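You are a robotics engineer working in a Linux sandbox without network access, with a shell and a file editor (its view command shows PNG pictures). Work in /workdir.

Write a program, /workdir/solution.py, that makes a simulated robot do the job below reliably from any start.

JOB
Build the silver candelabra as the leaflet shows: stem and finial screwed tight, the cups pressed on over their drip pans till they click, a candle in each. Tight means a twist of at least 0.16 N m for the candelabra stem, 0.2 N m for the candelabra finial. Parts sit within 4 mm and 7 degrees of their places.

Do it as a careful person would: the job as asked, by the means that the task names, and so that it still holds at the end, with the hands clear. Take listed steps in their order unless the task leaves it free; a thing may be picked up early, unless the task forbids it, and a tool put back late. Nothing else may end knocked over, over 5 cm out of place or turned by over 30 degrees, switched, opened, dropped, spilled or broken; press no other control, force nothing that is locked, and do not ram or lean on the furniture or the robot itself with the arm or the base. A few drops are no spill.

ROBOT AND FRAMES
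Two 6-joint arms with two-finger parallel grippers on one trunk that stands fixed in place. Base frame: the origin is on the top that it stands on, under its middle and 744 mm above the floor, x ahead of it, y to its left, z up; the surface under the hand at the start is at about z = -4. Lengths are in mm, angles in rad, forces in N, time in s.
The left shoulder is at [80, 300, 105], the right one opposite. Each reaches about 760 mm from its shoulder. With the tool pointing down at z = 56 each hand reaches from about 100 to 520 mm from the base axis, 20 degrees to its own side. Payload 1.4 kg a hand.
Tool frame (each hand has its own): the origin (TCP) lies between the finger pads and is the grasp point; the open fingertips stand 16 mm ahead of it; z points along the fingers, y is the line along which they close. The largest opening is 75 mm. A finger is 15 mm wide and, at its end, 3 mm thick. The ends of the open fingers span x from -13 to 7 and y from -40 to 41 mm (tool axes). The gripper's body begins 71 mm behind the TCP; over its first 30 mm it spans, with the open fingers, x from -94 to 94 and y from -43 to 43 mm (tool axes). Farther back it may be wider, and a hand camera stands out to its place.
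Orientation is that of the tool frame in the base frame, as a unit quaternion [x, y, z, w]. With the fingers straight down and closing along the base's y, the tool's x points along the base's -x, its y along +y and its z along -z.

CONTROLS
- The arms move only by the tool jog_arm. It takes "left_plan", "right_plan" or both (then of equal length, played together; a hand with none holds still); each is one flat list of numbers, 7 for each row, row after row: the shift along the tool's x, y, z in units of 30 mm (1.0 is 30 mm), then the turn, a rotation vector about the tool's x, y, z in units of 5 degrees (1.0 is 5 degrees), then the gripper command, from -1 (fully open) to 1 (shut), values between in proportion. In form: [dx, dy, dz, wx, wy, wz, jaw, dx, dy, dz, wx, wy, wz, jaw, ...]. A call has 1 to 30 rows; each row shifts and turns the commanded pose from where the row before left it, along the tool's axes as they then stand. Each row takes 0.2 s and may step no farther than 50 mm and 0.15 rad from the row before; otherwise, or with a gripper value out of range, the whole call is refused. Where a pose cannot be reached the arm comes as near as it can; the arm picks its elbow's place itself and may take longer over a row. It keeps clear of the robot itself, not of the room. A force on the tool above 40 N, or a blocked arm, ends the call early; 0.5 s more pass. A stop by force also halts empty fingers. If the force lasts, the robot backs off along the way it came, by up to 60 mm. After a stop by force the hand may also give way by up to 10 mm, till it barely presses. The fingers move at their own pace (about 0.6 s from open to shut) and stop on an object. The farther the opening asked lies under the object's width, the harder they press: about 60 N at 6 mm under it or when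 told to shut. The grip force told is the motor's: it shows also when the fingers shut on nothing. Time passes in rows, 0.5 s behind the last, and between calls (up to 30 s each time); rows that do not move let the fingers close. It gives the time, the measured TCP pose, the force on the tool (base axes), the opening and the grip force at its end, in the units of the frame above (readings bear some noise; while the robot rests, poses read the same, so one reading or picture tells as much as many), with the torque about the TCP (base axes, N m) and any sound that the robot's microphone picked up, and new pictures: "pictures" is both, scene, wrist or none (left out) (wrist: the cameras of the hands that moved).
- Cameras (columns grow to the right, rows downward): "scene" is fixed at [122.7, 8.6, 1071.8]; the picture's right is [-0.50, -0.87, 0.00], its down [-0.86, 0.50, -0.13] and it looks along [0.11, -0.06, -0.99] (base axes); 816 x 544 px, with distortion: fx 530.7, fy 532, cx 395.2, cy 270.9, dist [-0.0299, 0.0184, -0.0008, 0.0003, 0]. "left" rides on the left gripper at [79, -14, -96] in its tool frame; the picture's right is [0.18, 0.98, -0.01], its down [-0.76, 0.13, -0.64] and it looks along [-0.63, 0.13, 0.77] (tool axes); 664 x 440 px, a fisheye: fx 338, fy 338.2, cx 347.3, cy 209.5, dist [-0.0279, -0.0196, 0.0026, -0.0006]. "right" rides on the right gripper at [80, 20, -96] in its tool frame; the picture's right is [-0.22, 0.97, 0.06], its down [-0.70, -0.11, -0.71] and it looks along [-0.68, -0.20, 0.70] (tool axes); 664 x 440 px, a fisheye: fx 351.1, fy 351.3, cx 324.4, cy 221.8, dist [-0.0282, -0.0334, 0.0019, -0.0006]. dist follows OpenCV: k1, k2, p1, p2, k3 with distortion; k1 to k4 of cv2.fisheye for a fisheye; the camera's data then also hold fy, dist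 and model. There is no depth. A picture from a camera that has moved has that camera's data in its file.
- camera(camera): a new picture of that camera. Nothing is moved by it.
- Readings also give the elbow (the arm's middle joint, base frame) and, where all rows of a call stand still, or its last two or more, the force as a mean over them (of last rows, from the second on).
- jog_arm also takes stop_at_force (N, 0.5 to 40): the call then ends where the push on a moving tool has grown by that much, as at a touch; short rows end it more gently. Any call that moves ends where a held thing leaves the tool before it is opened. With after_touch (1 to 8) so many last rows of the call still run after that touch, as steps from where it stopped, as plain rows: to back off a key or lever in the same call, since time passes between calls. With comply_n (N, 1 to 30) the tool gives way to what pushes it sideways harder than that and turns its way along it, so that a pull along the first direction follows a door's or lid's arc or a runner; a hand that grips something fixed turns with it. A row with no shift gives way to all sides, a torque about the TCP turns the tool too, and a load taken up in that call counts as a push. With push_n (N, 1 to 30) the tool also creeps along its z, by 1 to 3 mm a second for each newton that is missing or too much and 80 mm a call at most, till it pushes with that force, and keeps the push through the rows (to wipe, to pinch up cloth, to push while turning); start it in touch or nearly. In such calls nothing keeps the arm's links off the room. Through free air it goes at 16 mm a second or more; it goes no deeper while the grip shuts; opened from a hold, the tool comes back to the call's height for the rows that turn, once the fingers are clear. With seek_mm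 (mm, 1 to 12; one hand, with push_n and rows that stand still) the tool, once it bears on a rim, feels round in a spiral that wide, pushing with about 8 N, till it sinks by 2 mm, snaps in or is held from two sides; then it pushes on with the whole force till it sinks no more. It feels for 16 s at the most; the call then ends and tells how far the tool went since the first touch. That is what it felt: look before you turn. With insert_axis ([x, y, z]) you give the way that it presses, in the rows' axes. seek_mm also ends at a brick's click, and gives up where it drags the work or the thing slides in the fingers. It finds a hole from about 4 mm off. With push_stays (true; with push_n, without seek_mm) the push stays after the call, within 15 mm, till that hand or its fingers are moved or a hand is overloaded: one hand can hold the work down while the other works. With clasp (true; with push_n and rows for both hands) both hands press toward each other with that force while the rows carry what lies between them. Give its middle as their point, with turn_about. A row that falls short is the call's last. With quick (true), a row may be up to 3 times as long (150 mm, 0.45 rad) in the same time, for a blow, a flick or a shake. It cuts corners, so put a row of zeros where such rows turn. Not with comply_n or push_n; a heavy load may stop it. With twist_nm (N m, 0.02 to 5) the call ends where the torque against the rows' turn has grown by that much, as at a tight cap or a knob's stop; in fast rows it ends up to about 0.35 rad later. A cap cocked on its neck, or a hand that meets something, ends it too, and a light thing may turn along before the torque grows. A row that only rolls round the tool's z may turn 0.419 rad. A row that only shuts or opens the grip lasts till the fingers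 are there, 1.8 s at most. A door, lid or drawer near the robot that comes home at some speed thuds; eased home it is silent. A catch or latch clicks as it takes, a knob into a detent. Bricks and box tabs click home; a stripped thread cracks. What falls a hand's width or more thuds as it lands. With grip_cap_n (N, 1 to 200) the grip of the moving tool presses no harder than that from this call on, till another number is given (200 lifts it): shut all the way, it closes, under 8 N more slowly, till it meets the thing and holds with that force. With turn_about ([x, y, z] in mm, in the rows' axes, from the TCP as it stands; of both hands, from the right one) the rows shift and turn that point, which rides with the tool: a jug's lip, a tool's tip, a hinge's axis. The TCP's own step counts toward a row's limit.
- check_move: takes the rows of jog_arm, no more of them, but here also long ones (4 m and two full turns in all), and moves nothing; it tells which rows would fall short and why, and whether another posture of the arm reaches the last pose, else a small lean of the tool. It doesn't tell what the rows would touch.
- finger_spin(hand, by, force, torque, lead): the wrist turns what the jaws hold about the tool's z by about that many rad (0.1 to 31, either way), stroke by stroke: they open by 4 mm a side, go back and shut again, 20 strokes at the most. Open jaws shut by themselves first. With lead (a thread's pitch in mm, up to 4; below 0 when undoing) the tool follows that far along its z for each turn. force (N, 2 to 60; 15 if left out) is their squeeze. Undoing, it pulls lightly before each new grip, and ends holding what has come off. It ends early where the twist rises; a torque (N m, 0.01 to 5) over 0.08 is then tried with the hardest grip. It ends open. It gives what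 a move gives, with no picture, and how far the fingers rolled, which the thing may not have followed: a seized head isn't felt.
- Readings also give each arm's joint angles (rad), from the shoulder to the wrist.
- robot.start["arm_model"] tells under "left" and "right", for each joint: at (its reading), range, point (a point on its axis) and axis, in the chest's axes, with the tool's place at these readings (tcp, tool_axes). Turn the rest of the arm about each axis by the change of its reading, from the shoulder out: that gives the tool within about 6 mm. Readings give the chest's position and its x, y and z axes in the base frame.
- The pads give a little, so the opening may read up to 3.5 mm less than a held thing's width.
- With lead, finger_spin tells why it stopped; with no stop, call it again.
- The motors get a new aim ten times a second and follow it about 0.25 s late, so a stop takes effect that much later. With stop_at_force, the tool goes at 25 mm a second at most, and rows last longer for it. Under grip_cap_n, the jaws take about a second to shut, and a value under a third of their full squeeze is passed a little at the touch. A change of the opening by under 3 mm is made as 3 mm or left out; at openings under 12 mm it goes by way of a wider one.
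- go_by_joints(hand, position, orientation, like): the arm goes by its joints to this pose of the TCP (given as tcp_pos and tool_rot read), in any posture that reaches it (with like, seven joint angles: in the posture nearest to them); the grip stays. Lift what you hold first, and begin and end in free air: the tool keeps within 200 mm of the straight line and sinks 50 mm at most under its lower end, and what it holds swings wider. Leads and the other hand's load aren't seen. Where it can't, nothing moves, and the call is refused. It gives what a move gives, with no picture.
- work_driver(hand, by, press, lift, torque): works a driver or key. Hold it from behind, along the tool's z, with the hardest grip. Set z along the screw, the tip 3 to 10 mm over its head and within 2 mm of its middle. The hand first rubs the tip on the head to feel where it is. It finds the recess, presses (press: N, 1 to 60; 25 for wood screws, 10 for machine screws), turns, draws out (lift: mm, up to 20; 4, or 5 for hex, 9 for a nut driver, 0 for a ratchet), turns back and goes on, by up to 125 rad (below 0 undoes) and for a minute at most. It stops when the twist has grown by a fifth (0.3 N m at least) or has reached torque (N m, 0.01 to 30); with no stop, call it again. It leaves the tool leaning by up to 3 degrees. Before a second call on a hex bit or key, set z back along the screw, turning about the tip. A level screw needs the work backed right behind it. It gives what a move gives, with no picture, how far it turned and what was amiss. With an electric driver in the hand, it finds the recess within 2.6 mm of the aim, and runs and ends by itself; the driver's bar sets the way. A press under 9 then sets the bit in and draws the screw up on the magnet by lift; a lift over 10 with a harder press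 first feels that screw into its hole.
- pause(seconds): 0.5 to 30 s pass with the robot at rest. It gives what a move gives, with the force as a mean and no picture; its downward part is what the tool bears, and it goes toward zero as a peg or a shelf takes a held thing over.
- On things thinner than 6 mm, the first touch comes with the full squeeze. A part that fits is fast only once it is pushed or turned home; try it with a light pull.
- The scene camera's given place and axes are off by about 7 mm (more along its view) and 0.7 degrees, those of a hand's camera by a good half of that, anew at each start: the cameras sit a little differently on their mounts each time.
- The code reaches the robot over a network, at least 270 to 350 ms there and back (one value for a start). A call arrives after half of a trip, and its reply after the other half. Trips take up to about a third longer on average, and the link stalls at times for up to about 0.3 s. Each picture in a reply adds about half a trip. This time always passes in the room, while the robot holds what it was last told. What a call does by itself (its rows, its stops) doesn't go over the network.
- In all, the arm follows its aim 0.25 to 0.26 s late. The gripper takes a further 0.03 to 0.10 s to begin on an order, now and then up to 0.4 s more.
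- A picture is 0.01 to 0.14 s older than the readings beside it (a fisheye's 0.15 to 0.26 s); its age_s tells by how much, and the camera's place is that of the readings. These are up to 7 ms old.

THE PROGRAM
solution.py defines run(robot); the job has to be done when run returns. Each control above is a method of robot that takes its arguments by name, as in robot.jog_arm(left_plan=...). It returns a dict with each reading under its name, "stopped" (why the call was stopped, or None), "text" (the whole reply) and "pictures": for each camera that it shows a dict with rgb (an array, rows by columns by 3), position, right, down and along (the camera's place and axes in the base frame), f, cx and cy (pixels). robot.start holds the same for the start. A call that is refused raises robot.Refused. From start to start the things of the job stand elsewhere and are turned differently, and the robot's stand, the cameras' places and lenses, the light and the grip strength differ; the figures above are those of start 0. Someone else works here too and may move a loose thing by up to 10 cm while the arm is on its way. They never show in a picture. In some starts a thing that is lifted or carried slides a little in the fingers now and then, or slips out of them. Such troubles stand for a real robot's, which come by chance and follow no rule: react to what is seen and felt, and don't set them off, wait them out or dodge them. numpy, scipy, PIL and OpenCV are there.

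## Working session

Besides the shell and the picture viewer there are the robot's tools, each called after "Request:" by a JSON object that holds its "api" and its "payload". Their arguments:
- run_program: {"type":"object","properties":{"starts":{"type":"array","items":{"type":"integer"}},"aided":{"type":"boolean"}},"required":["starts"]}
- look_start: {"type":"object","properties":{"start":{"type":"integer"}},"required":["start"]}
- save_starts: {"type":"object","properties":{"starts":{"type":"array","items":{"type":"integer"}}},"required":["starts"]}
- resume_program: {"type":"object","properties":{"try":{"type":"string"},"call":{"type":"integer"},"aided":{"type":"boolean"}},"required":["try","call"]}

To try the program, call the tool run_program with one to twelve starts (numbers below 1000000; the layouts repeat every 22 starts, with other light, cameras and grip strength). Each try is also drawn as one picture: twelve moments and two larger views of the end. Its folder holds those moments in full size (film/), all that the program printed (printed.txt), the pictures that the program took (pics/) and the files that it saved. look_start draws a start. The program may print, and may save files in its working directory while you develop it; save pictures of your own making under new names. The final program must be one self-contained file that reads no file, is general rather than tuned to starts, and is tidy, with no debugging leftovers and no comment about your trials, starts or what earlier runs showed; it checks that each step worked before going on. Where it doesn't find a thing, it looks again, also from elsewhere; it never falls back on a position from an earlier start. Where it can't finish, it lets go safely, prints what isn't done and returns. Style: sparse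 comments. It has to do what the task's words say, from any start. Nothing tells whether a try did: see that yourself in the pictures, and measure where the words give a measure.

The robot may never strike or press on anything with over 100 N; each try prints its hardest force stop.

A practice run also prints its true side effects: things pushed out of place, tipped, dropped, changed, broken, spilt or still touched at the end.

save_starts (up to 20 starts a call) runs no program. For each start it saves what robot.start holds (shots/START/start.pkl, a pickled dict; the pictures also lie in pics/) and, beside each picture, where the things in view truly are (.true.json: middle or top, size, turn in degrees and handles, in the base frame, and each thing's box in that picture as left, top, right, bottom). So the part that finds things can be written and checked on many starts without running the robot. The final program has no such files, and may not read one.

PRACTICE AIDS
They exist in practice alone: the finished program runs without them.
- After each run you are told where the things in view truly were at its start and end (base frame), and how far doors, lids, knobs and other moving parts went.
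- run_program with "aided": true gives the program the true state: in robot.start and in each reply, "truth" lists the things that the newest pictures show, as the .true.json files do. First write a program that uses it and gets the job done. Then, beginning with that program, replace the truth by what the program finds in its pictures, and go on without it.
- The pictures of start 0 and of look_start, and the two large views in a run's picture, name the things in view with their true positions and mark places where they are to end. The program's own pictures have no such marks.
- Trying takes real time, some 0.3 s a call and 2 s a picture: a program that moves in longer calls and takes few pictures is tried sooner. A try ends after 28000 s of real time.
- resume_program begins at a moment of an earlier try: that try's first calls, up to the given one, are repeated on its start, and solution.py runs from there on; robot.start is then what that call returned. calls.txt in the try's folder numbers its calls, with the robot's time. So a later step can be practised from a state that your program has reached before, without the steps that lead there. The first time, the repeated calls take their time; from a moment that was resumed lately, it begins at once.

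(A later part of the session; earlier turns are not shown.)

```bash
cd /workdir && ls src dev && wc -l src/*
```

```text
dev:
P0.pkl
V0.pkl
armfit.py
ba.py
ba2.py
base.py
build.sh
cal
cal.py
cam.py
e1.py
e2.py
e3.py
e4.py
e5.py
e6.py
e7.py
e8.py
e9.py
ed.py
ex.sh
grid.py
h.py
hook.py
kin.py
kk.py
lag.py
lib.py
mock.py
mont.py
p0.py
ring.py
sfm.py
shapefit.py
sv.py
sv2.py
t1.py
t1s.py
t2.py
t3.py
t4.py
t5.py
t6.py
t7.py
t8.py
t9.py
tr.py
x0.py
x1.py
x2.py
x3.py
x4.py
xd.py

src:
00_head.py
10_arm.py
20_shapes.py
25_parts.py
26_grasps.py
28_view.py
30_fit.py
40_robot.py
50_room.py
55_calibration.py
56_ground.py
58_search.py
70_hands.py
80_joining.py
  107 src/00_head.py
   60 src/10_arm.py
  156 src/20_shapes.py
   39 src/25_parts.py
   69 src/26_grasps.py
  113 src/28_view.py
  108 src/30_fit.py
  158 src/40_robot.py
  184 src/50_room.py
  109 src/55_calibration.py
  202 src/56_ground.py
  170 src/58_search.py
  212 src/70_hands.py
  300 src/80_joining.py
 1987 total
```

```bash
cd /workdir && cat src/00_head.py src/10_arm.py src/20_shapes.py src/25_parts.py src/26_grasps.py
```

```text
"""Builds the candelabra: stem, hub, finial, arms, drip pans, cups, candles."""
import contextlib
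import copy
import functools
import itertools

import cv2
import numpy as np
from scipy import ndimage
from scipy.spatial import ConvexHull
from scipy.spatial.transform import Rotation

DEG = np.pi / 180
UP = np.array([0.0, 0.0, 1.0])
SIDE = {"left": -1.0, "right": 1.0}


class Failed(Exception):
    """A step did not work out."""


class Lost(Failed):
    """A part is not where it was thought to be."""

    def __init__(self, part, where):
        super().__init__(f"the {part.kind} is gone")
        self.part, self.where = part, where


class Stuck(Exception):
    """The job cannot be finished."""


# ---------------------------------------------------------------- geometry

def unit(v):
    v = np.asarray(v, float)
    return v / (np.linalg.norm(v, axis=-1, keepdims=True) + 1e-12)


def norm(v):
    return np.linalg.norm(v, axis=-1)


def rotation(v):
    return Rotation.from_rotvec(v).as_matrix()


def rotvec(R):
    return Rotation.from_matrix(R).as_rotvec()


def about(axis, angle):
    """Rotation matrices about the x, y or z axis (0, 1, 2)."""
    angle = np.asarray(angle, float)
    i, j = (axis + 1) % 3, (axis + 2) % 3
    R = np.zeros(angle.shape + (3, 3))
    R[..., axis, axis] = 1
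    R[..., i, i] = R[..., j, j] = np.cos(angle)
    R[..., j, i] = np.sin(angle)
    R[..., i, j] = -R[..., j, i]
    return R


def frame(R=np.eye(3), p=(0, 0, 0)):
    R, p = np.asarray(R, float), np.asarray(p, float)
    T = np.zeros(np.broadcast_shapes(R.shape[:-2], p.shape[:-1]) + (4, 4))
    T[..., :3, :3], T[..., :3, 3], T[..., 3, 3] = R, p, 1
    return T


def inv(T):
    R = np.swapaxes(T[..., :3, :3], -1, -2)
    return frame(R, -(R @ T[..., :3, 3:])[..., 0])


def apply(T, P):
    P = np.asarray(P, float)
    if P.ndim == 1:
        return T[..., :3, :3] @ P + T[..., :3, 3]
    return P @ np.swapaxes(T[..., :3, :3], -1, -2) + T[..., None, :3, 3]


def shifted(T, v):
    return frame(p=v) @ T


def turned(T, R, centre):
    return frame(R, centre - R @ centre) @ T


def between(a, b):
    """The smallest rotation that takes direction a to direction b."""
    c = np.cross(a, b)
    return rotation(unit(c) * np.arctan2(norm(c), np.dot(a, b)))


def tilt(T):
    return np.arccos(np.clip(T[..., 2, 2], -1, 1))


def heading(v):
    return np.arctan2(v[..., 1], v[..., 0])


def wrap(a, period=2 * np.pi):
    return (a + period / 2) % period - period / 2


# ---------------------------------------------------------------- kinematics

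LOW = np.array([-2.583, -1.536, 0.035, -1.536, 0.035, -2.059])
HIGH = np.array([3.019, 2.059, 3.054, 1.536, 3.107, 2.059])
FLIP = np.diag([-1.0, 1.0, -1.0])
TCP = np.array([44.0, 0.0, 166.3])


class Chain:
    def __init__(self, name):
        self.name, self.side = name, SIDE[name]
        self.base, self.root = np.array([60, -300 * self.side, 105]), np.eye(4)

    def links(self, q):
        """Frames of the upper arm, forearm, wrist and tool."""
        q, s, quarter = np.moveaxis(q, -1, 0), self.side, np.pi / 2
        upper = self.root @ frame(about(2, s * q[0]), self.base) @ frame(about(1, q[1]), (20, 0, 0))
        fore = upper @ frame(about(1, q[2] - quarter), (0, 0, 264))
        wrist = fore @ frame(about(1, q[3] - quarter), (245, 0, 60))
        R = about(0, s * (quarter - q[4])) @ about(2, -s * q[5]) @ FLIP
        return upper, fore, wrist, wrist @ frame(R, R @ TCP - 74 * UP)

    def forward(self, q):
        return self.links(q)[-1]

    def inverse(self, T):
        """Joint angles for tool poses, NaN where they are too far away."""
        T = inv(self.root) @ T
        R = T[..., :3, :3]
        wrist = T[..., :3, 3] - R @ TCP - self.base
        turn = heading(wrist)
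        M = about(2, -turn) @ R @ FLIP
        pitch = np.arctan2(M[..., 0, 2], M[..., 2, 2])
        r, z = norm(wrist[..., :2]) - 20 + 74 * np.sin(pitch), wrist[..., 2] + 74 * np.cos(pitch)
        a, b = 264, np.hypot(245, 60)
        cos = (r * r + z * z - a * a - b * b) / (2 * a * b)
        bend = np.arccos(np.where(np.abs(cos) <= 1, cos, np.nan))
        shoulder = np.arctan2(r, z) - np.arctan2(b * np.sin(bend), a + b * cos)
        elbow = bend - np.arctan2(245, 60)
        return np.stack([self.side * turn, shoulder, elbow + np.pi / 2, pitch - shoulder - elbow + np.pi / 2,
                         np.pi / 2 + self.side * np.arcsin(np.clip(M[..., 1, 2], -1, 1)),
                         -self.side * np.arctan2(M[..., 1, 0], M[..., 1, 1])], -1)

    def jacobian(self, q, point=(0, 0, 0)):
        """Shift of a point of the tool, and the tool's turn, for each joint."""
        T, moved = self.forward(q), self.forward(q + 1e-5 * np.eye(6))
        return np.c_[apply(moved, point) - apply(T, point), rotvec(moved[:, :3, :3] @ T[:3, :3].T)] / 1e-5


def play(q):
    """How far the joints are from their limits."""
    return np.nan_to_num(np.minimum(q - LOW, HIGH - q).min(-1), nan=-1)


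def straight(a, b, steps):
    """Poses from a to b, without a."""
    t = np.linspace(0, 1, steps + 1)[1:, None]
    return frame(rotation(t * rotvec(b[:3, :3] @ a[:3, :3].T)) @ a[:3, :3], a[:3, 3] + t * (b - a)[:3, 3])


# ---------------------------------------------------------------- shapes

class Field:
    """Signed distance to a plane figure, or distance to an open line."""
    STEP = 0.25

    def __init__(self, loops, closed=True):
        points = np.concatenate(loops)
        self.low = points.min(0) - 8
        self.size = ((points.max(0) + 8 - self.low) / self.STEP).astype(int)
        mask = np.zeros(self.size, np.uint8)
        drawn = [np.round((a - self.low)[:, ::-1] / self.STEP).astype(np.int32) for a in loops]
        if closed:
            cv2.fillPoly(mask, drawn, 1)
        else:
            cv2.polylines(mask, drawn, False, 1)
        inside = np.maximum(cv2.distanceTransform(mask, cv2.DIST_L2, 0) - 1, 0)
        self.grid = (cv2.distanceTransform(1 - mask, cv2.DIST_L2, 0) - inside) * self.STEP

    def __call__(self, a, b):
        a, b = (a - self.low[0]) / self.STEP + 0.5, (b - self.low[1]) / self.STEP + 0.5
        i, j = np.clip(a, 0, self.size[0] - 1), np.clip(b, 0, self.size[1] - 1)
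        return self.grid[i.astype(int), j.astype(int)] + np.hypot(a - i, b - j) * self.STEP


def along(a, b, step):
    n = max(1, int(round(norm(b - a) / step)))
    return a + (b - a) * ((np.arange(n) + 0.5) / n)[:, None]


def columns(*parts):
    rows = max(len(a) for a in parts if np.ndim(a) == 2)
    return np.hstack([np.broadcast_to(a, (rows, np.shape(a)[-1])) for a in parts])


# A solid is (distance function, rings, creases). A ring is centre, axis, radius and
# slope of a round surface; a crease is point, tangent and the two faces' normals.

def lathe(profile, x=0.0, y=0.0, step=1.5):
    """A turned solid from its (radius, height) outline, bottom first."""
    P = np.array(profile, float)
    field = Field([np.vstack([P, P[::-1] * [-1, 1]])])
    normals = unit(np.diff(P, axis=0))[:, ::-1] * [1, -1]
    rings, creases = [], []
    for a, b, n in zip(P, P[1:], normals):
        if n[0] > 0.15:
            r, z = along(a, b, step).T
            rings.append(columns([x, y], z[:, None], UP, r[:, None], [n[1] / n[0]]))
    for (r, z), m, n in zip(P[1:], normals, normals[1:]):
        if m @ n < np.cos(24 * DEG) and r > 1:
            t = np.linspace(0, 2 * np.pi, int(2 * np.pi * r / step) + 4, endpoint=False)
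            e = np.c_[np.cos(t), np.sin(t), 0 * t]
            creases.append(columns(e * r + [x, y, z], np.cross(UP, e), e * m[0] + UP * m[1], e * n[0] + UP * n[1]))
    return lambda X: field(np.hypot(X[..., 0] - x, X[..., 1] - y), X[..., 2]), rings, creases


def prism(loops, low, high, step=1.5):
    """An upright prism; outlines run anticlockwise, holes clockwise."""
    loops = [np.array(a, float) for a in loops]
    field, creases = Field(loops), []
    for loop in loops:
        P = np.c_[loop, np.zeros(len(loop))]
        T = unit(np.roll(P, -1, 0) - P)
        N = np.cross(T, UP)
        for a, b, t, n, before in zip(P, np.roll(P, -1, 0), T, N, np.roll(N, 1, 0)):
            creases.append(columns(along(a, b, step) + UP * low, t, n, -UP))
            creases.append(columns(along(a, b, step) + UP * high, t, n, UP))
            if n @ before < 0.7:
                creases.append(columns(along(a + UP * low, a + UP * high, step), UP, n, before))

    def distance(X):
        return np.maximum(field(X[..., 0], X[..., 1]), np.maximum(low - X[..., 2], X[..., 2] - high))
    return distance, [], creases


def slab(length, y0, y1, low, high):
    """A long box, centred on x."""
    middle, half = np.array([0, y0 + y1, low + high]) / 2, np.array([length, y1 - y0, high - low]) / 2

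    def distance(X):
        out = np.abs(X - middle) - half
        return norm(np.maximum(out, 0)) + np.minimum(out.max(-1), 0)
    return distance, [], prism([square(half[:2]) + middle[:2]], low, high, 6)[2]


def tube(path, radius, step=1.5):
    """A round rod along an (x, z) path."""
    path = np.array(path, float)
    field = Field([path], closed=False)
    P = np.insert(path, 1, 0, axis=1)
    rings = [columns(along(a, b, step), unit(b - a), [radius, 0]) for a, b in zip(P, P[1:])]
    return lambda X: np.hypot(field(X[..., 0], X[..., 2]), X[..., 1]) - radius, rings, []


def square(half, x=0.0):
    return np.array([[1, -1], [1, 1], [-1, 1], [-1, -1]]) * half + [x, 0]


def arc(radius, start, end, count):
    t = np.linspace(start, end, count) * DEG
    return radius * np.c_[np.cos(t), np.sin(t)]


class Shape:
    def __init__(self, *solids):
        self.fields = [s[0] for s in solids]
        self.rings = np.vstack([np.zeros((0, 8))] + [r for s in solids for r in s[1]])
        creases = np.vstack([c for s in solids for c in s[2]])
        self.creases = creases[self.distance(creases[:, :3]) > -0.6]
        c, a, r = self.rings[:, :3], self.rings[:, 3:6], self.rings[:, 6:7]
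        skin = [c + r * (np.cos(t) * np.cross(a, [0, 1, 0]) + [0, np.sin(t), 0]) for t in np.arange(16) * np.pi / 8]
        self.skin = np.vstack(skin + [self.creases[:, :3]])
        self.sparse = self.skin[np.unique(np.round(self.skin / 6), axis=0, return_index=True)[1]]
        self.box = np.array([self.skin.min(0) - 2, self.skin.max(0) + 2])
        self.centre = self.box.mean(0)
        self.radius = norm(self.skin - self.centre).max()

    def distance(self, X):
        return np.min([f(X) for f in self.fields], axis=0)

    def hides(self, P, eye, slack=-0.35):
        """Which of the points lie behind this shape as seen from the eye."""
        d = unit(eye - P) + 1e-9
        walls = (self.box[:, None] - P) / d
        enter, leave = np.maximum(walls.min(0).max(1), 1), walls.max(0).min(1)
        close = enter < leave
        if close.any():
            t = np.linspace(enter[close], leave[close], int(min((leave - enter).max() / 1.5, 45)) + 2, axis=1)
            close[close] = self.distance(P[close, None] + d[close, None] * t[..., None]).min(1) < slack
        return close

    def edges(self, eye, thin=1):
        """Visible outline and crease points, with their tangents and weights."""
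        rings, creases = self.rings[::thin], self.creases[::thin]
        c, a, r, s = rings[:, :3], rings[:, 3:6], rings[:, 6:7], rings[:, 7:8]
        height = ((eye - c) * a).sum(1, keepdims=True)
        across = eye - c - height * a
        cos = (r - s * height) / (norm(across)[:, None] + 1e-9)
        has = np.abs(cos[:, 0]) < 0.98
        sin = np.sqrt(np.maximum(1 - cos ** 2, 0))
        P, T = [], []
        for sign in (-1, 1):
            e = cos * unit(across) + sign * sin * np.cross(a, unit(across))
            P.append((c + r * e)[has])
            T.append(unit(a - s * e)[has])
        look = unit(eye - creases[:, :3])
        m, n = creases[:, 6:9], creases[:, 9:]
        fm, fn = (m * look).sum(1), (n * look).sum(1)
        seen = np.maximum(fm, fn) > 0
        inner = np.where((m * n).sum(1) < 0.6, 0.7, 0.35)
        weight = np.r_[np.ones(2 * has.sum()), np.where(fm * fn < 0, 1, inner)[seen]]
        P, T = np.vstack(P + [creases[seen, :3]]), np.vstack(T + [creases[seen, 3:6]])
        free = ~self.hides(P, eye)
        return P[free], T[free], weight[free]


def hub_outline():
    quarter = np.vstack([[[28, -7.4], [28, 7.4]], arc(14.2, 31.4, 58.6, 4)])
    turns = [about(2, k * np.pi / 2)[:2, :2].T for k in range(4)]
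    holes = [square(3.9, SOCKET_RADIUS)[::-1] @ t for t in turns]
    return [np.vstack([quarter @ t for t in turns]), arc(7, 345, 0, 24), *holes]


def pegs(xs, y, top):
    return [lathe([(0, 8), (3.5, 8), (3.5, top), (0, top)], x, y, 4) for x in xs]


SOCKET_RADIUS, ARM_SPAN = 20.5, 75.0
SHAPES = {
    "foot": Shape(lathe([(0, 0), (69.5, 0), (69, 6.9), (64, 10), (57.5, 15.1), (34.5, 20.2), (21, 29), (17, 34),
                         (3.5, 34), (3.5, 46.5), (2.5, 47.5), (0, 47.5)], step=2)),
    "stem": Shape(lathe([(3.8, 12), (3.8, 0), (16, 0), (16, 14), (10.3, 22), (14.2, 34), (14.2, 56), (9, 70.8),
                         (12.4, 79), (12.4, 85), (6.6, 85), (6.6, 103.7), (3.5, 103.7), (3.5, 117.5), (2.5, 118.5),
                         (0, 118.5)])),
    "hub": Shape(prism(hub_outline(), 0, 22)),
    "finial": Shape(lathe([(3.8, 12), (3.8, 0), (11.1, 0), (11.1, 13.7), (7.3, 20), (13.2, 33), (13.2, 45.7),
                           (4.2, 56.2), (5.3, 62.4), (0, 68.5)])),
    "arm": Shape(prism([square(3.5)], -19.8, 1), prism([square(5.7)], 0, 6.1),
                 tube([(0, 4), (3, 16.6), (11, 22.8), (22, 20.8), (30.6, 9.2), (42.2, -5), (55.8, -9.1),
                       (68.4, -4.1), (ARM_SPAN, 5.6), (ARM_SPAN, 15)], 3.6),
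                 lathe([(0, 12.7), (3.6, 12.7), (10.9, 20.4), (10.9, 23.5), (3.6, 23.5), (3.6, 38.7), (3, 39.7),
                        (0, 39.7)], ARM_SPAN)),
    "pan": Shape(lathe([(4.2, 2.3), (4.2, 0), (10, 0), (26, 5.3), (26, 11.4), (24.7, 11.4), (24.7, 5.7), (10, 2.3),
                        (4.2, 2.3), (4.2, 2.2)])),
    "cup": Shape(lathe([(0, 0), (9.4, 0), (9.3, 3.6), (8.1, 6.6), (8.4, 11), (13.5, 17.2), (13.5, 35.1), (14.1, 38),
                        (11.4, 38), (10.5, 36), (10.5, 20), (0, 20)])),
    "candle": Shape(lathe([(0, 0), (10, 0), (10, 82), (2.5, 94), (0.8, 94), (0.8, 102), (0, 102)])),
    "pan tray": Shape(slab(324, -114, 114, 0, 8), slab(274, -93, -59, 8, 26), *pegs((-120, -40, 40, 120), 0, 16)),
    "arm tray": Shape(slab(324, -114, 114, 0, 8), slab(260, 30, 39, 8, 18), slab(260, 79, 99, 8, 28),
                      *pegs((-112, 112), -70, 16)),
    "plate": Shape(slab(84, -114, 114, 0, 22)),
    "mast": Shape(lathe([(0, 0), (57, 0), (57, 20), (30, 40), (30, 500), (0, 500)], step=8)),
}
WEIGHT = {"foot": 20, "stem": 3.6, "hub": 1.3, "finial": 1.6, "arm": 0.8, "pan": 0.4, "cup": 0.7, "candle": 0.25}
BALANCE = {"stem": (0, 0, 45), "finial": (0, 0, 31), "arm": (42, 0, 10)}


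class Part:
    def __init__(self, kind, pose, shape=None):
        self.kind, self.pose, self.shape, self.weight = kind, pose, shape or SHAPES[kind], WEIGHT.get(kind)
        self.balance = np.array(BALANCE.get(kind, self.shape.centre), float)
        self.placed = False

    @property
    def centre(self):
        return apply(self.pose, self.shape.centre)

    @property
    def body(self):
        return self.shape, self.pose


# ---------------------------------------------------------------- ways to take hold

def across(lean, sink=None):
    """The tool gripping a rod that runs up the z axis, leaning so many degrees from straight above.

    The fingertips pass the rod's middle by sink mm."""
    R = about(1, lean * DEG) @ FLIP
    if sink is None:
        return frame(R) @ frame(p=(1, 0, -7))
    corner = R @ np.array([[7.5, 0, 16], [-6, 0, 16]]).T
    side = np.sign(lean)
    return frame(R, (-side * (sink + (side * corner[0]).min()), 0, -(R @ [0, 0, 16 - sink])[2]))


class Grasps:
    """Tool poses in the part's frame, by kind of hold and by the part's symmetry."""

    def __init__(self, holds, turns, force=200, spare=9):
        poses, self.width, self.cost = (np.array(a) for a in zip(*holds))
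        self.poses = frame(about(2, np.arange(turns) * 2 * np.pi / turns)) @ poses[:, None]
        self.force, self.opening = force, np.minimum(self.width + 2 * spare, 75)


def round_holds(height, width, leans, sink=None):
    return [(shifted(across(s * lean, sink if lean > 48 else None), height * UP), width, (lean / 60) ** 2)
            for lean in leans for s in (-1, 1)]


def arm_holds():
    holds = []
    for x, z, slope, cost in ((30, 9.9, -52, 0), (37, 1.3, -51, 0.1), (49, -7, -17, 0.4), (55.8, -9, 0, 0.6),
                              (62, -6.6, 22, 0.8)):
        station = frame(about(1, (90 - slope) * DEG), (x, 0, z))
        for roll, lean, sink in itertools.product((0, 45, 78, 90, 102, 135), (60, 75, 90, 105, 120), (3.5, 5.5)):
            for half, s in itertools.product((0, 180), (-1, 1)):
                pose = station @ frame(about(2, (roll + half) * DEG)) @ across(s * lean, sink)
                holds.append((pose, 7.2, cost + 0.4 * (5.5 - sink) + 0.3 * abs(lean - 90) / 30))
    return holds


LEANS = (20, 30, 40, 53, 57, 61, 66, 72, 80, 90)
GRASPS = {
    "stem": Grasps(round_holds(45, 28.4, LEANS, 11), 24),
    "hub": Grasps(round_holds(13, 55.6, (5, 15, 25, 35, 45)), 4),
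    "finial": Grasps(round_holds(40, 26, LEANS, 10), 24),
    "arm": Grasps(arm_holds(), 1, spare=6),
    "pan": Grasps(round_holds(8.5, 52, (5, 12, 19, 26, 33, 40)), 24, force=25),
    "cup": Grasps(round_holds(29, 27, LEANS, 10), 24),
    "candle": Grasps(round_holds(62, 20, LEANS, 7), 24, force=15),
}
```

```bash
cd /workdir && cat src/28_view.py src/30_fit.py src/40_robot.py
```

```text
# ---------------------------------------------------------------- pictures

class Block:
    """A convex solid that can stand in the way of a camera."""

    def __init__(self, corners):
        self.corners = np.array(corners, float)
        self.planes = ConvexHull(self.corners).equations

    def hides(self, P, eye, slack):
        a, b = (X @ self.planes[:, :3].T + self.planes[:, 3] - slack for X in (P, eye))
        t = a / (a - b + 1e-9)
        return np.where(a > b, t, 0).max(1, initial=0) < np.where(a < b, t, 1).min(1, initial=1)


class Balls:
    def __init__(self, centres, radii):
        self.centres, self.radii = centres, radii

    def hides(self, P, eye, slack):
        C, length = self.centres - eye, norm(P - eye)[:, None]
        ahead = (P - eye) / length @ C.T
        t = np.clip(ahead, 0, length)
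        return ((C * C).sum(1) - 2 * t * ahead + t * t < (self.radii + slack) ** 2).any(1)


FINGER_CORNERS = np.array([(x, y, z) for z, far, thick in ((16, -6, 3), (-50, -80, 28), (-66, -80, 28))
                           for x in (far, 7.5) for y in (0, thick)])
FINGERS = {side: Block(FINGER_CORNERS * [1, side, 1]) for side in (-1, 1)}
PALM = Block(list(itertools.product((-94, 12), (-62, 62), (-60, -110))))


def hand_bodies(tool, opening):
    return [(FINGERS[s], tool @ frame(p=(0, s * opening / 2, 0))) for s in (-1, 1)] + [(PALM, tool)]


def concealed(P, eye, bodies, slack=1.0):
    return np.any([np.zeros(len(P), bool)] + [s.hides(apply(inv(T), P), apply(inv(T), eye), slack) for s, T in bodies], 0)


class View:
    """A picture of a hand's camera."""

    def __init__(self, picture):
        self.rgb = np.asarray(picture["rgb"])
        self.f = np.array([picture["f"], picture.get("fy", picture["f"])])
        self.middle = np.array([picture["cx"], picture["cy"]])
        self.k = np.array(picture["dist"], float)
        u, _, v = np.linalg.svd(np.array([picture["right"], picture["down"], picture["along"]]).T)
        self.pose = frame(u @ v, picture["position"])
        self.clutter, self.edges, self.mask = [], None, None
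        circle, bright = np.zeros(self.rgb.shape[:2], np.uint8), cv2.blur(self.rgb.max(-1), (5, 5)) > 12
        cv2.fillConvexPoly(circle, cv2.convexHull(cv2.findNonZero(bright.astype(np.uint8))), 1)
        self.valid = cv2.erode(circle, np.ones((9, 9)), borderValue=0)

    @property
    def eye(self):
        return self.pose[:3, 3]

    def local(self, P):
        return (P - self.eye) @ self.pose[:3, :3]

    def pixels(self, X):
        r = np.hypot(X[..., 0], X[..., 1]) + 1e-9
        t = np.minimum(np.arctan2(r, X[..., 2]), 1.35)
        gain = t * np.polyval([*self.k[::-1], 1], t * t) / r
        return X[..., :2] * gain[..., None] * self.f + self.middle

    def project(self, P):
        return self.pixels(self.local(P))

    def usable(self):
        """The mask of what the picture shows of the room, without the robot."""
        if self.mask is None:
            rows, cols = self.rgb.shape[:2]
            off = (np.stack(np.meshgrid(np.arange(1.5, cols, 4), np.arange(1.5, rows, 4)), -1) - self.middle) / self.f
            t = np.linspace(0, 1.35, 60)
            t = np.interp(norm(off), t * np.polyval([*self.k[::-1], 1], t * t), t)[..., None]
            rays = np.dstack([unit(off) * np.sin(t), np.cos(t)]).reshape(-1, 3)
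            clear = ~concealed(apply(self.pose, 900 * rays), self.eye, self.clutter, 3).reshape(off.shape[:2])
            self.mask = cv2.resize(clear.astype(np.uint8), (cols, rows), interpolation=cv2.INTER_NEAREST) & self.valid
        return self.mask

    def around(self, point, radius):
        """The part of the picture that shows a ball, with the robot masked out."""
        uv = self.project(point + radius * np.array(list(itertools.product((-0.8, 0.8), repeat=3))))
        size = np.array(self.rgb.shape[1::-1])
        low, high = np.clip(uv.min(0), 0, size - 9).astype(int), np.clip(uv.max(0), 9, size).astype(int)
        cut, crop = np.s_[low[1]:high[1], low[0]:high[0]], copy.copy(self)
        crop.rgb, crop.valid, crop.middle = self.rgb[cut], self.usable()[cut], self.middle - low
        crop.clutter, crop.edges, crop.mask = [], None, crop.valid
        return crop

    def tensor(self):
        """Gradient tensor of brightness and colour: energy, two oriented parts, validity."""
        if self.edges is None:
            L = np.log(self.rgb.astype(np.float32) + 25)
            colour = np.dstack([5 * (L[..., 0] - L[..., 1]), 2.5 * (L[..., 2] - L[..., 1])])
            C = np.dstack([blur(L.mean(-1), 0.6), blur(colour, 1.0)]) / (0.04 * 32)
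            gx, gy = cv2.Scharr(C, cv2.CV_32F, 1, 0), cv2.Scharr(C, cv2.CV_32F, 0, 1)
            xx, yy, xy = (gx * gx).sum(-1), (gy * gy).sum(-1), (gx * gy).sum(-1)
            self.edges = np.dstack([xx + yy, xx - yy, 2 * xy, np.ones_like(xx)]) * self.valid[..., None]
        return self.edges


def blur(image, sigma):
    return cv2.GaussianBlur(image, (0, 0), sigma)


def sample(image, uv):
    return cv2.remap(image, uv.astype(np.float32), None, cv2.INTER_LINEAR)


# ---------------------------------------------------------------- fitting shapes to pictures

def edge_profiles(view, P, T, reach):
    """How much of an edge there is at each step across the projected model edges."""
    uv = view.project(P)
    tangent = view.project(P + 0.5 * T) - uv
    length = norm(tangent) * norm(P - view.eye) / (0.5 * view.f[0])
    n = unit(tangent)[:, ::-1] * [1, -1]
    t = np.arange(-reach, reach + 0.01, 0.5)
    at = (uv[:, None] + n[:, None] * t[:, None]).astype(np.float32)
    S = cv2.remap(view.tensor(), at[..., 0], at[..., 1], cv2.INTER_LINEAR)
    aligned = S[..., 1] * (n[:, :1] ** 2 - n[:, 1:] ** 2) + S[..., 2] * 2 * n[:, :1] * n[:, 1:]
    g = cv2.GaussianBlur(np.sqrt(np.maximum(S[..., 0] + aligned, 0) / 2), (5, 1), 1.0)
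    before, after = np.roll(g, 1, 1), np.roll(g, -1, 1)
    peak = (g > before) & (g >= after)
    peak[:, :2] = peak[:, -2:] = False
    i, j = np.nonzero(peak)
    top, a, b = g[i, j], before[i, j], after[i, j]
    place = 2 * (j + (a - b) / (2 * (a + b - 2 * top)))
    strength = np.clip(aligned[i, j] / (S[i, j, 0] + 1e-9), 0, 1) ** 3 * top ** 1.5 / (top ** 1.5 + 1)
    peaks = np.zeros((len(P), 2 * len(t) - 1), np.float32)
    peaks[i, np.round(place).astype(int)] = strength
    return peaks, n, length, S[:, len(t) // 2, 3] > 0.5


def spread(peaks, sigma):
    """Each peak widened to a bell of that many pixels."""
    out = peaks.copy()
    for k in range(1, min(int(10 * sigma) + 1, peaks.shape[1])):
        bell = peaks * np.float32(np.exp(-0.5 * (k / 4 / sigma) ** 2))
        np.maximum(out[:, k:], bell[:, :-k], out=out[:, k:])
        np.maximum(out[:, :-k], bell[:, k:], out=out[:, :-k])
    return out


def visible_edges(view, bodies, others=(), thin=1):
    """Edges of the (shape, pose) bodies that the view can see."""
    found = []
    for k, (shape, pose) in enumerate(bodies):
        P, T, w = shape.edges(apply(inv(pose), view.eye), thin)
        P, T = apply(pose, P), T @ pose[:3, :3].T
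        for m, (other, where) in enumerate([*bodies, *others]):
            if m != k:
                back = inv(where)
                free = ~other.hides(apply(back, P), apply(back, view.eye), -0.35 if m < len(bodies) else 1.0)
                P, T, w = P[free], T[free], w[free]
        found.append((P, T, w))
    return [np.concatenate(a) for a in zip(*found)]


def displaced(pose, d, centre):
    return shifted(turned(pose, rotation(d[3:]), centre), d[:3])


def freedom(shift, turn, axes=np.eye(3)):
    """Likely errors of a pose: mm along and degrees about the axes."""
    sigma = np.r_[np.broadcast_to(shift, 3), np.broadcast_to(turn, 3) * DEG]
    return (np.kron(np.eye(2), axes) * sigma)[:, sigma > 0]


def fit(views, group, pose, free, others=(), centre=None, stages=(2.0, 1.2, 0.8, 0.7), thin=1):
    """Fits a rigid group of (shape, offset) to the views. Returns the pose and a score of 0 to 1."""
    if isinstance(group, Shape):
        group = [(group, np.eye(4))]
    if centre is None:
        centre = np.mean([apply(offset, shape.centre) for shape, offset in group], axis=0)
    rng, size = np.random.default_rng(0), free.shape[1]
    x, score = np.zeros(size), 0.0
    for stage, sigma in enumerate(stages):
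        now = displaced(pose, free @ x, apply(pose, centre))
        reach = (24, 10, 6)[min(stage, 2)] if size else 4
        tables, rates, weights = [], [], []
        for view in views:
            bodies = [(shape, now @ offset) for shape, offset in group]
            P, T, w = visible_edges(view, bodies, [*others, *view.clutter], thin * (2 if sigma > 1 else 1))
            if not len(P):
                continue
            peaks, n, length, seen = edge_profiles(view, P, T, reach)
            grad = np.stack([((view.project(P + e / 2) - view.project(P - e / 2)) * n).sum(1) for e in np.eye(3)], 1)
            tables.append(peaks[seen])
            rates.append((np.c_[grad, np.cross(P - apply(now, centre), grad)] @ free)[seen])
            weights.append((w * np.minimum(length, 1))[seen])
        if sum(map(len, weights)) < 8:
            return pose, 0.0
        table, J, w = spread(np.vstack(tables), sigma), np.vstack(rates), np.concatenate(weights)
        w, J = (w / w.sum()).astype(np.float32), (4 * J.T).astype(np.float32)
        first = np.arange(len(w), dtype=np.int32) * table.shape[1]

        def support(steps):
            at = np.clip(steps.astype(np.float32) @ J + (4 * reach + 0.5), 0, 8 * reach).astype(np.int32)
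            return table.ravel()[at + first] @ w

        # An annealed swarm, whose steps move the edges by about the same amount in all directions.
        swarm = np.zeros((1, size))
        stiffness = (J * w) @ J.T / 16
        for pixels in np.geomspace(reach / 4, sigma / 10, 9) if size else ():
            shake = np.linalg.cholesky(np.linalg.inv(stiffness / pixels ** 2 + np.eye(size) * reach / 4 / pixels))
            trial = swarm[rng.integers(len(swarm), size=500)] + rng.standard_normal((500, size)) @ shake.T
            trial = np.vstack([swarm, trial])
            swarm = trial[np.argsort(0.003 * ((trial + x) ** 2).sum(1) - support(trial))[:25]]
        x, score = x + swarm[0], float(support(swarm[:1])[0])
    return displaced(pose, free @ x, apply(pose, centre)), score


def evidence(views, group, pose, others=()):
    return fit(views, group, pose, np.zeros((6, 0)), others, stages=(0.8,))[1]


# ---------------------------------------------------------------- moving a soft arm

STIFFNESS = np.array([80, 80, 80, 10, 10, 10]) * 1000.0
FRICTION = np.array([0.33, 1.0, 0.9, 0.75, 0.7, 0.55]) * DEG
SLACK = np.array([0.16, 0.05, 0.05, 0.09, 0.15, 0.23]) * DEG
FLEX = np.array([0, 0.06, 0, 0.5, 0.3, 0]) * DEG / 1000
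SCATTER = np.array([0.08, 0.25, 0.25, 0.2, 0.2, 0.15]) * DEG
SUBSETS = np.array(list(itertools.product((0, 1), repeat=6)))
HAND_WEIGHT, HAND_CENTRE = 10.8, (-31, 0, -112)


class Arm(Chain):
    """Paths are given in true joint angles; the aim is set ahead of them by friction and load."""

    def __init__(self, name, robot):
        super().__init__(name)
        self.robot, self.other, self.cast = robot, None, np.zeros(3, np.float32)
        self.part, self.hold, self.width, self.next_postures, self.sounds = None, None, 0.0, [], ""
        self.read(robot.start)
        self.aim, self.drive, self.bias, self.aim_known = self.reading.copy(), np.zeros(6), np.zeros((2, 6)), True
        self.offset, self.flex, self.jaw, self.grip_cap = np.zeros(6), FLEX, 75.0, 200
        self.correction = np.zeros(3)
        self.mount = inv(self.forward(self.reading)) @ View(robot.start["pictures"][name]).pose

    def read(self, reply):
        self.reply = reply
        self.reading = np.delete(reply[self.name + "_joint angles"], 2)
        self.opening = reply[self.name + "_opening"]
        self.force = np.array(reply.get(self.name + "_mean force", reply[self.name + "_ft_force"]))
        self.torque = np.array(reply[self.name + "_ft_torque"])
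        self.sounds += str(reply.get("heard") or "")

    def correct(self, error):
        """Takes the hand to be that much off where the joints put it, while it stays about here."""
        self.root, self.correction = shifted(self.root, error), self.correction + error

    def check_hold(self):
        if self.part is not None and self.opening < max(0.4 * self.width, self.width - 17):
            part, self.part = self.part, None
            raise Lost(part, self.pose()[:3, 3])

    def load(self, q):
        if self.part is None:
            return np.zeros(6)
        return -self.part.weight * self.jacobian(q, apply(self.hold, self.part.balance))[:, 2]

    def bend(self, q):
        return self.flex * (self.load(q) - HAND_WEIGHT * self.jacobian(q, HAND_CENTRE)[:, 2])

    def joints(self):
        wound = np.clip((self.aim - self.reading) / (0.5 * DEG), -1, 1)
        return self.reading + self.offset + self.bend(self.reading) - SLACK * wound

    def pose(self):
        return self.forward(self.joints())

    def aim_for(self, q, drive, push=0.0, point=(0, 0, 0)):
        torque = -self.load(q) - push * self.jacobian(q, point)[:, 2]
        lead = torque / STIFFNESS + drive * FRICTION + ((1 - drive) * self.bias[0] + (1 + drive) * self.bias[1]) / 2
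        return q - self.offset - self.bend(q) + lead + SLACK * np.clip(lead / (0.5 * DEG), -1, 1)

    def send(self, aims, rest=2, **options):
        """Plays the aims, one row each unless the step is too long for that."""
        path = [self.aim]
        for aim in np.clip(np.reshape(aims, (-1, 6)), LOW - 0.01, HIGH + 0.01):
            if not np.abs(self.inverse(self.forward(aim)) - aim).max() < 1e-3:
                raise Failed("the pose is out of reach")
            step = inv(self.forward(path[-1])) @ self.forward(aim)
            count = int(max(norm(step[:3, 3]) / 46, norm(rotvec(step[:3, :3])) / 0.138)) + 1
            path += list(np.linspace(path[-1], aim, count + 1)[1:])
        path = np.array(path + path[-1:] * rest)
        T = self.forward(path)
        steps = inv(T[:-1]) @ T[1:]
        rows = columns(steps[:, :3, 3] / 30, rotvec(steps[:, :3, :3]) / (5 * DEG), [1 - self.jaw / 37.5]).round(9)
        for first in range(0, len(rows), 30):
            last = min(first + 30, len(rows))
            plan = {self.name + "_plan": rows[first:last].ravel().tolist()}
            self.read(self.robot.jog_arm(**plan, **(options if last == len(rows) else {})))
            self.aim = path[last]
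            trouble = self.reply["stopped"] or next((v for k, v in self.reply.items() if "out of reach" in k), None)
            if trouble:
                self.aim, self.drive, self.aim_known = self.reading.copy(), np.zeros(6), False
            self.check_hold()
            if trouble:
                raise Failed(f"the {self.name} arm stopped: {trouble}")

    def follow(self, path, push=0.0, point=(0, 0, 0), rest=2, **options):
        if play(np.asarray(path)).min() < -0.04:
            raise Failed("the path is out of reach")
        aims = []
        for before, q, force in zip([self.joints(), *path], path, np.broadcast_to(push, len(path))):
            self.drive = np.clip(self.drive + (q - before) / (0.1 * DEG), -1, 1)
            aims.append(self.aim_for(q, self.drive, force, point))
        self.send(aims, rest, **options)

    def line(self, goal, pace=12.0, start=None):
        """Joint path along a straight line, in rows of about that many mm."""
        start = self.pose() if start is None else start
        length = max(norm((goal - start)[:3, 3]), 200 * norm(rotvec(goal[:3, :3] @ start[:3, :3].T)))
        return list(self.inverse(straight(start, goal, int(length / pace) + 1)))

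    def rows_through(self, corners):
        """A joint path through the corners, cut into rows that slow down at both ends."""
        if not np.isfinite(corners).all():
            raise Failed("the path is out of reach")
        Q = np.vstack([corners[:1]] + [np.linspace(a, b, 30)[1:] for a, b in zip(corners, corners[1:])])
        T = self.forward(Q)
        steps = inv(T[:-1]) @ T[1:]
        length = np.max([norm(steps[:, :3, 3]) / 40, norm(rotvec(steps[:, :3, :3])) / 0.125,
                         np.abs(np.diff(Q, axis=0)).max(1) / 0.16], axis=0)
        s = np.r_[0, np.cumsum(length + 1e-9)]
        pace = np.r_[0.5, np.ones(int(s[-1])), 0.6, 0.25]
        at = np.cumsum(pace) / pace.sum() * s[-1]
        return list(np.stack([np.interp(at, s, q) for q in Q.T], 1))

    def learn(self, wanted, stuck=False):
        """After a move through free air, adapts the lead of each joint in the direction it went."""
        change = 0.6 * (wanted - self.joints()) + 0.3 * DEG * self.drive * stuck
        self.bias = np.clip(self.bias + change * [self.drive < -0.9, self.drive > 0.9], -1.5 * DEG, 1.5 * DEG)

    def trim(self, goal, point=(0, 0, 0), tolerance=(1, 1, 2, 2, 2, 2.5), tries=5):
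        """Brings a point of the tool within so many mm and degrees, moving as few joints as will do."""
        scale = np.array(tolerance) * [1, 1, 1, DEG, DEG, DEG]
        for _ in range(tries):
            q, T = self.joints(), self.pose()
            error = np.r_[apply(goal, point) - apply(T, point), rotvec(goal[:3, :3] @ T[:3, :3].T)] / scale
            parts = self.jacobian(q, point) / scale * SUBSETS[..., None]
            steps = np.linalg.solve(parts @ parts.swapaxes(1, 2) + 30 * np.eye(6), (parts @ error)[..., None])
            misses = norm((steps * parts).sum(1) - error) ** 2 + ((SCATTER[:, None] * parts) ** 2).sum((1, 2))
            step = steps[misses.argmin(), :, 0]
            if norm(error) < 1 or not step.any():
                return
            self.drive, before = np.where(step == 0, 0.4 * self.drive, np.sign(step)), self.reading
            self.send([self.aim_for(q + step, self.drive)], rest=2)
            self.learn(q + step, np.abs(self.reading - before) < 0.03 * DEG)

    def relax(self):
        self.drive = np.zeros(6)
        self.send([self.aim_for(self.joints(), self.drive)], 1)

    def grip(self, opening, force=None, rest=1):
        self.jaw = float(np.clip(opening, 0, 75))
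        options = {} if force in (None, self.grip_cap) else {"grip_cap_n": force}
        self.grip_cap = force or self.grip_cap
        self.send([], rest, **options)

    def settle(self):
        """Rows are relative and their sum drifts; this tells the arm its aim outright."""
        T = inv(self.root) @ self.forward(self.aim)
        try:
            self.read(self.robot.go_by_joints(
                hand=self.name, position=T[:3, 3].tolist(), like=np.insert(self.aim, 2, 0).tolist(),
                orientation=Rotation.from_matrix(T[:3, :3]).as_quat().tolist()))
            self.aim_known = True
        except self.robot.Refused:
            self.send([], 2)
```

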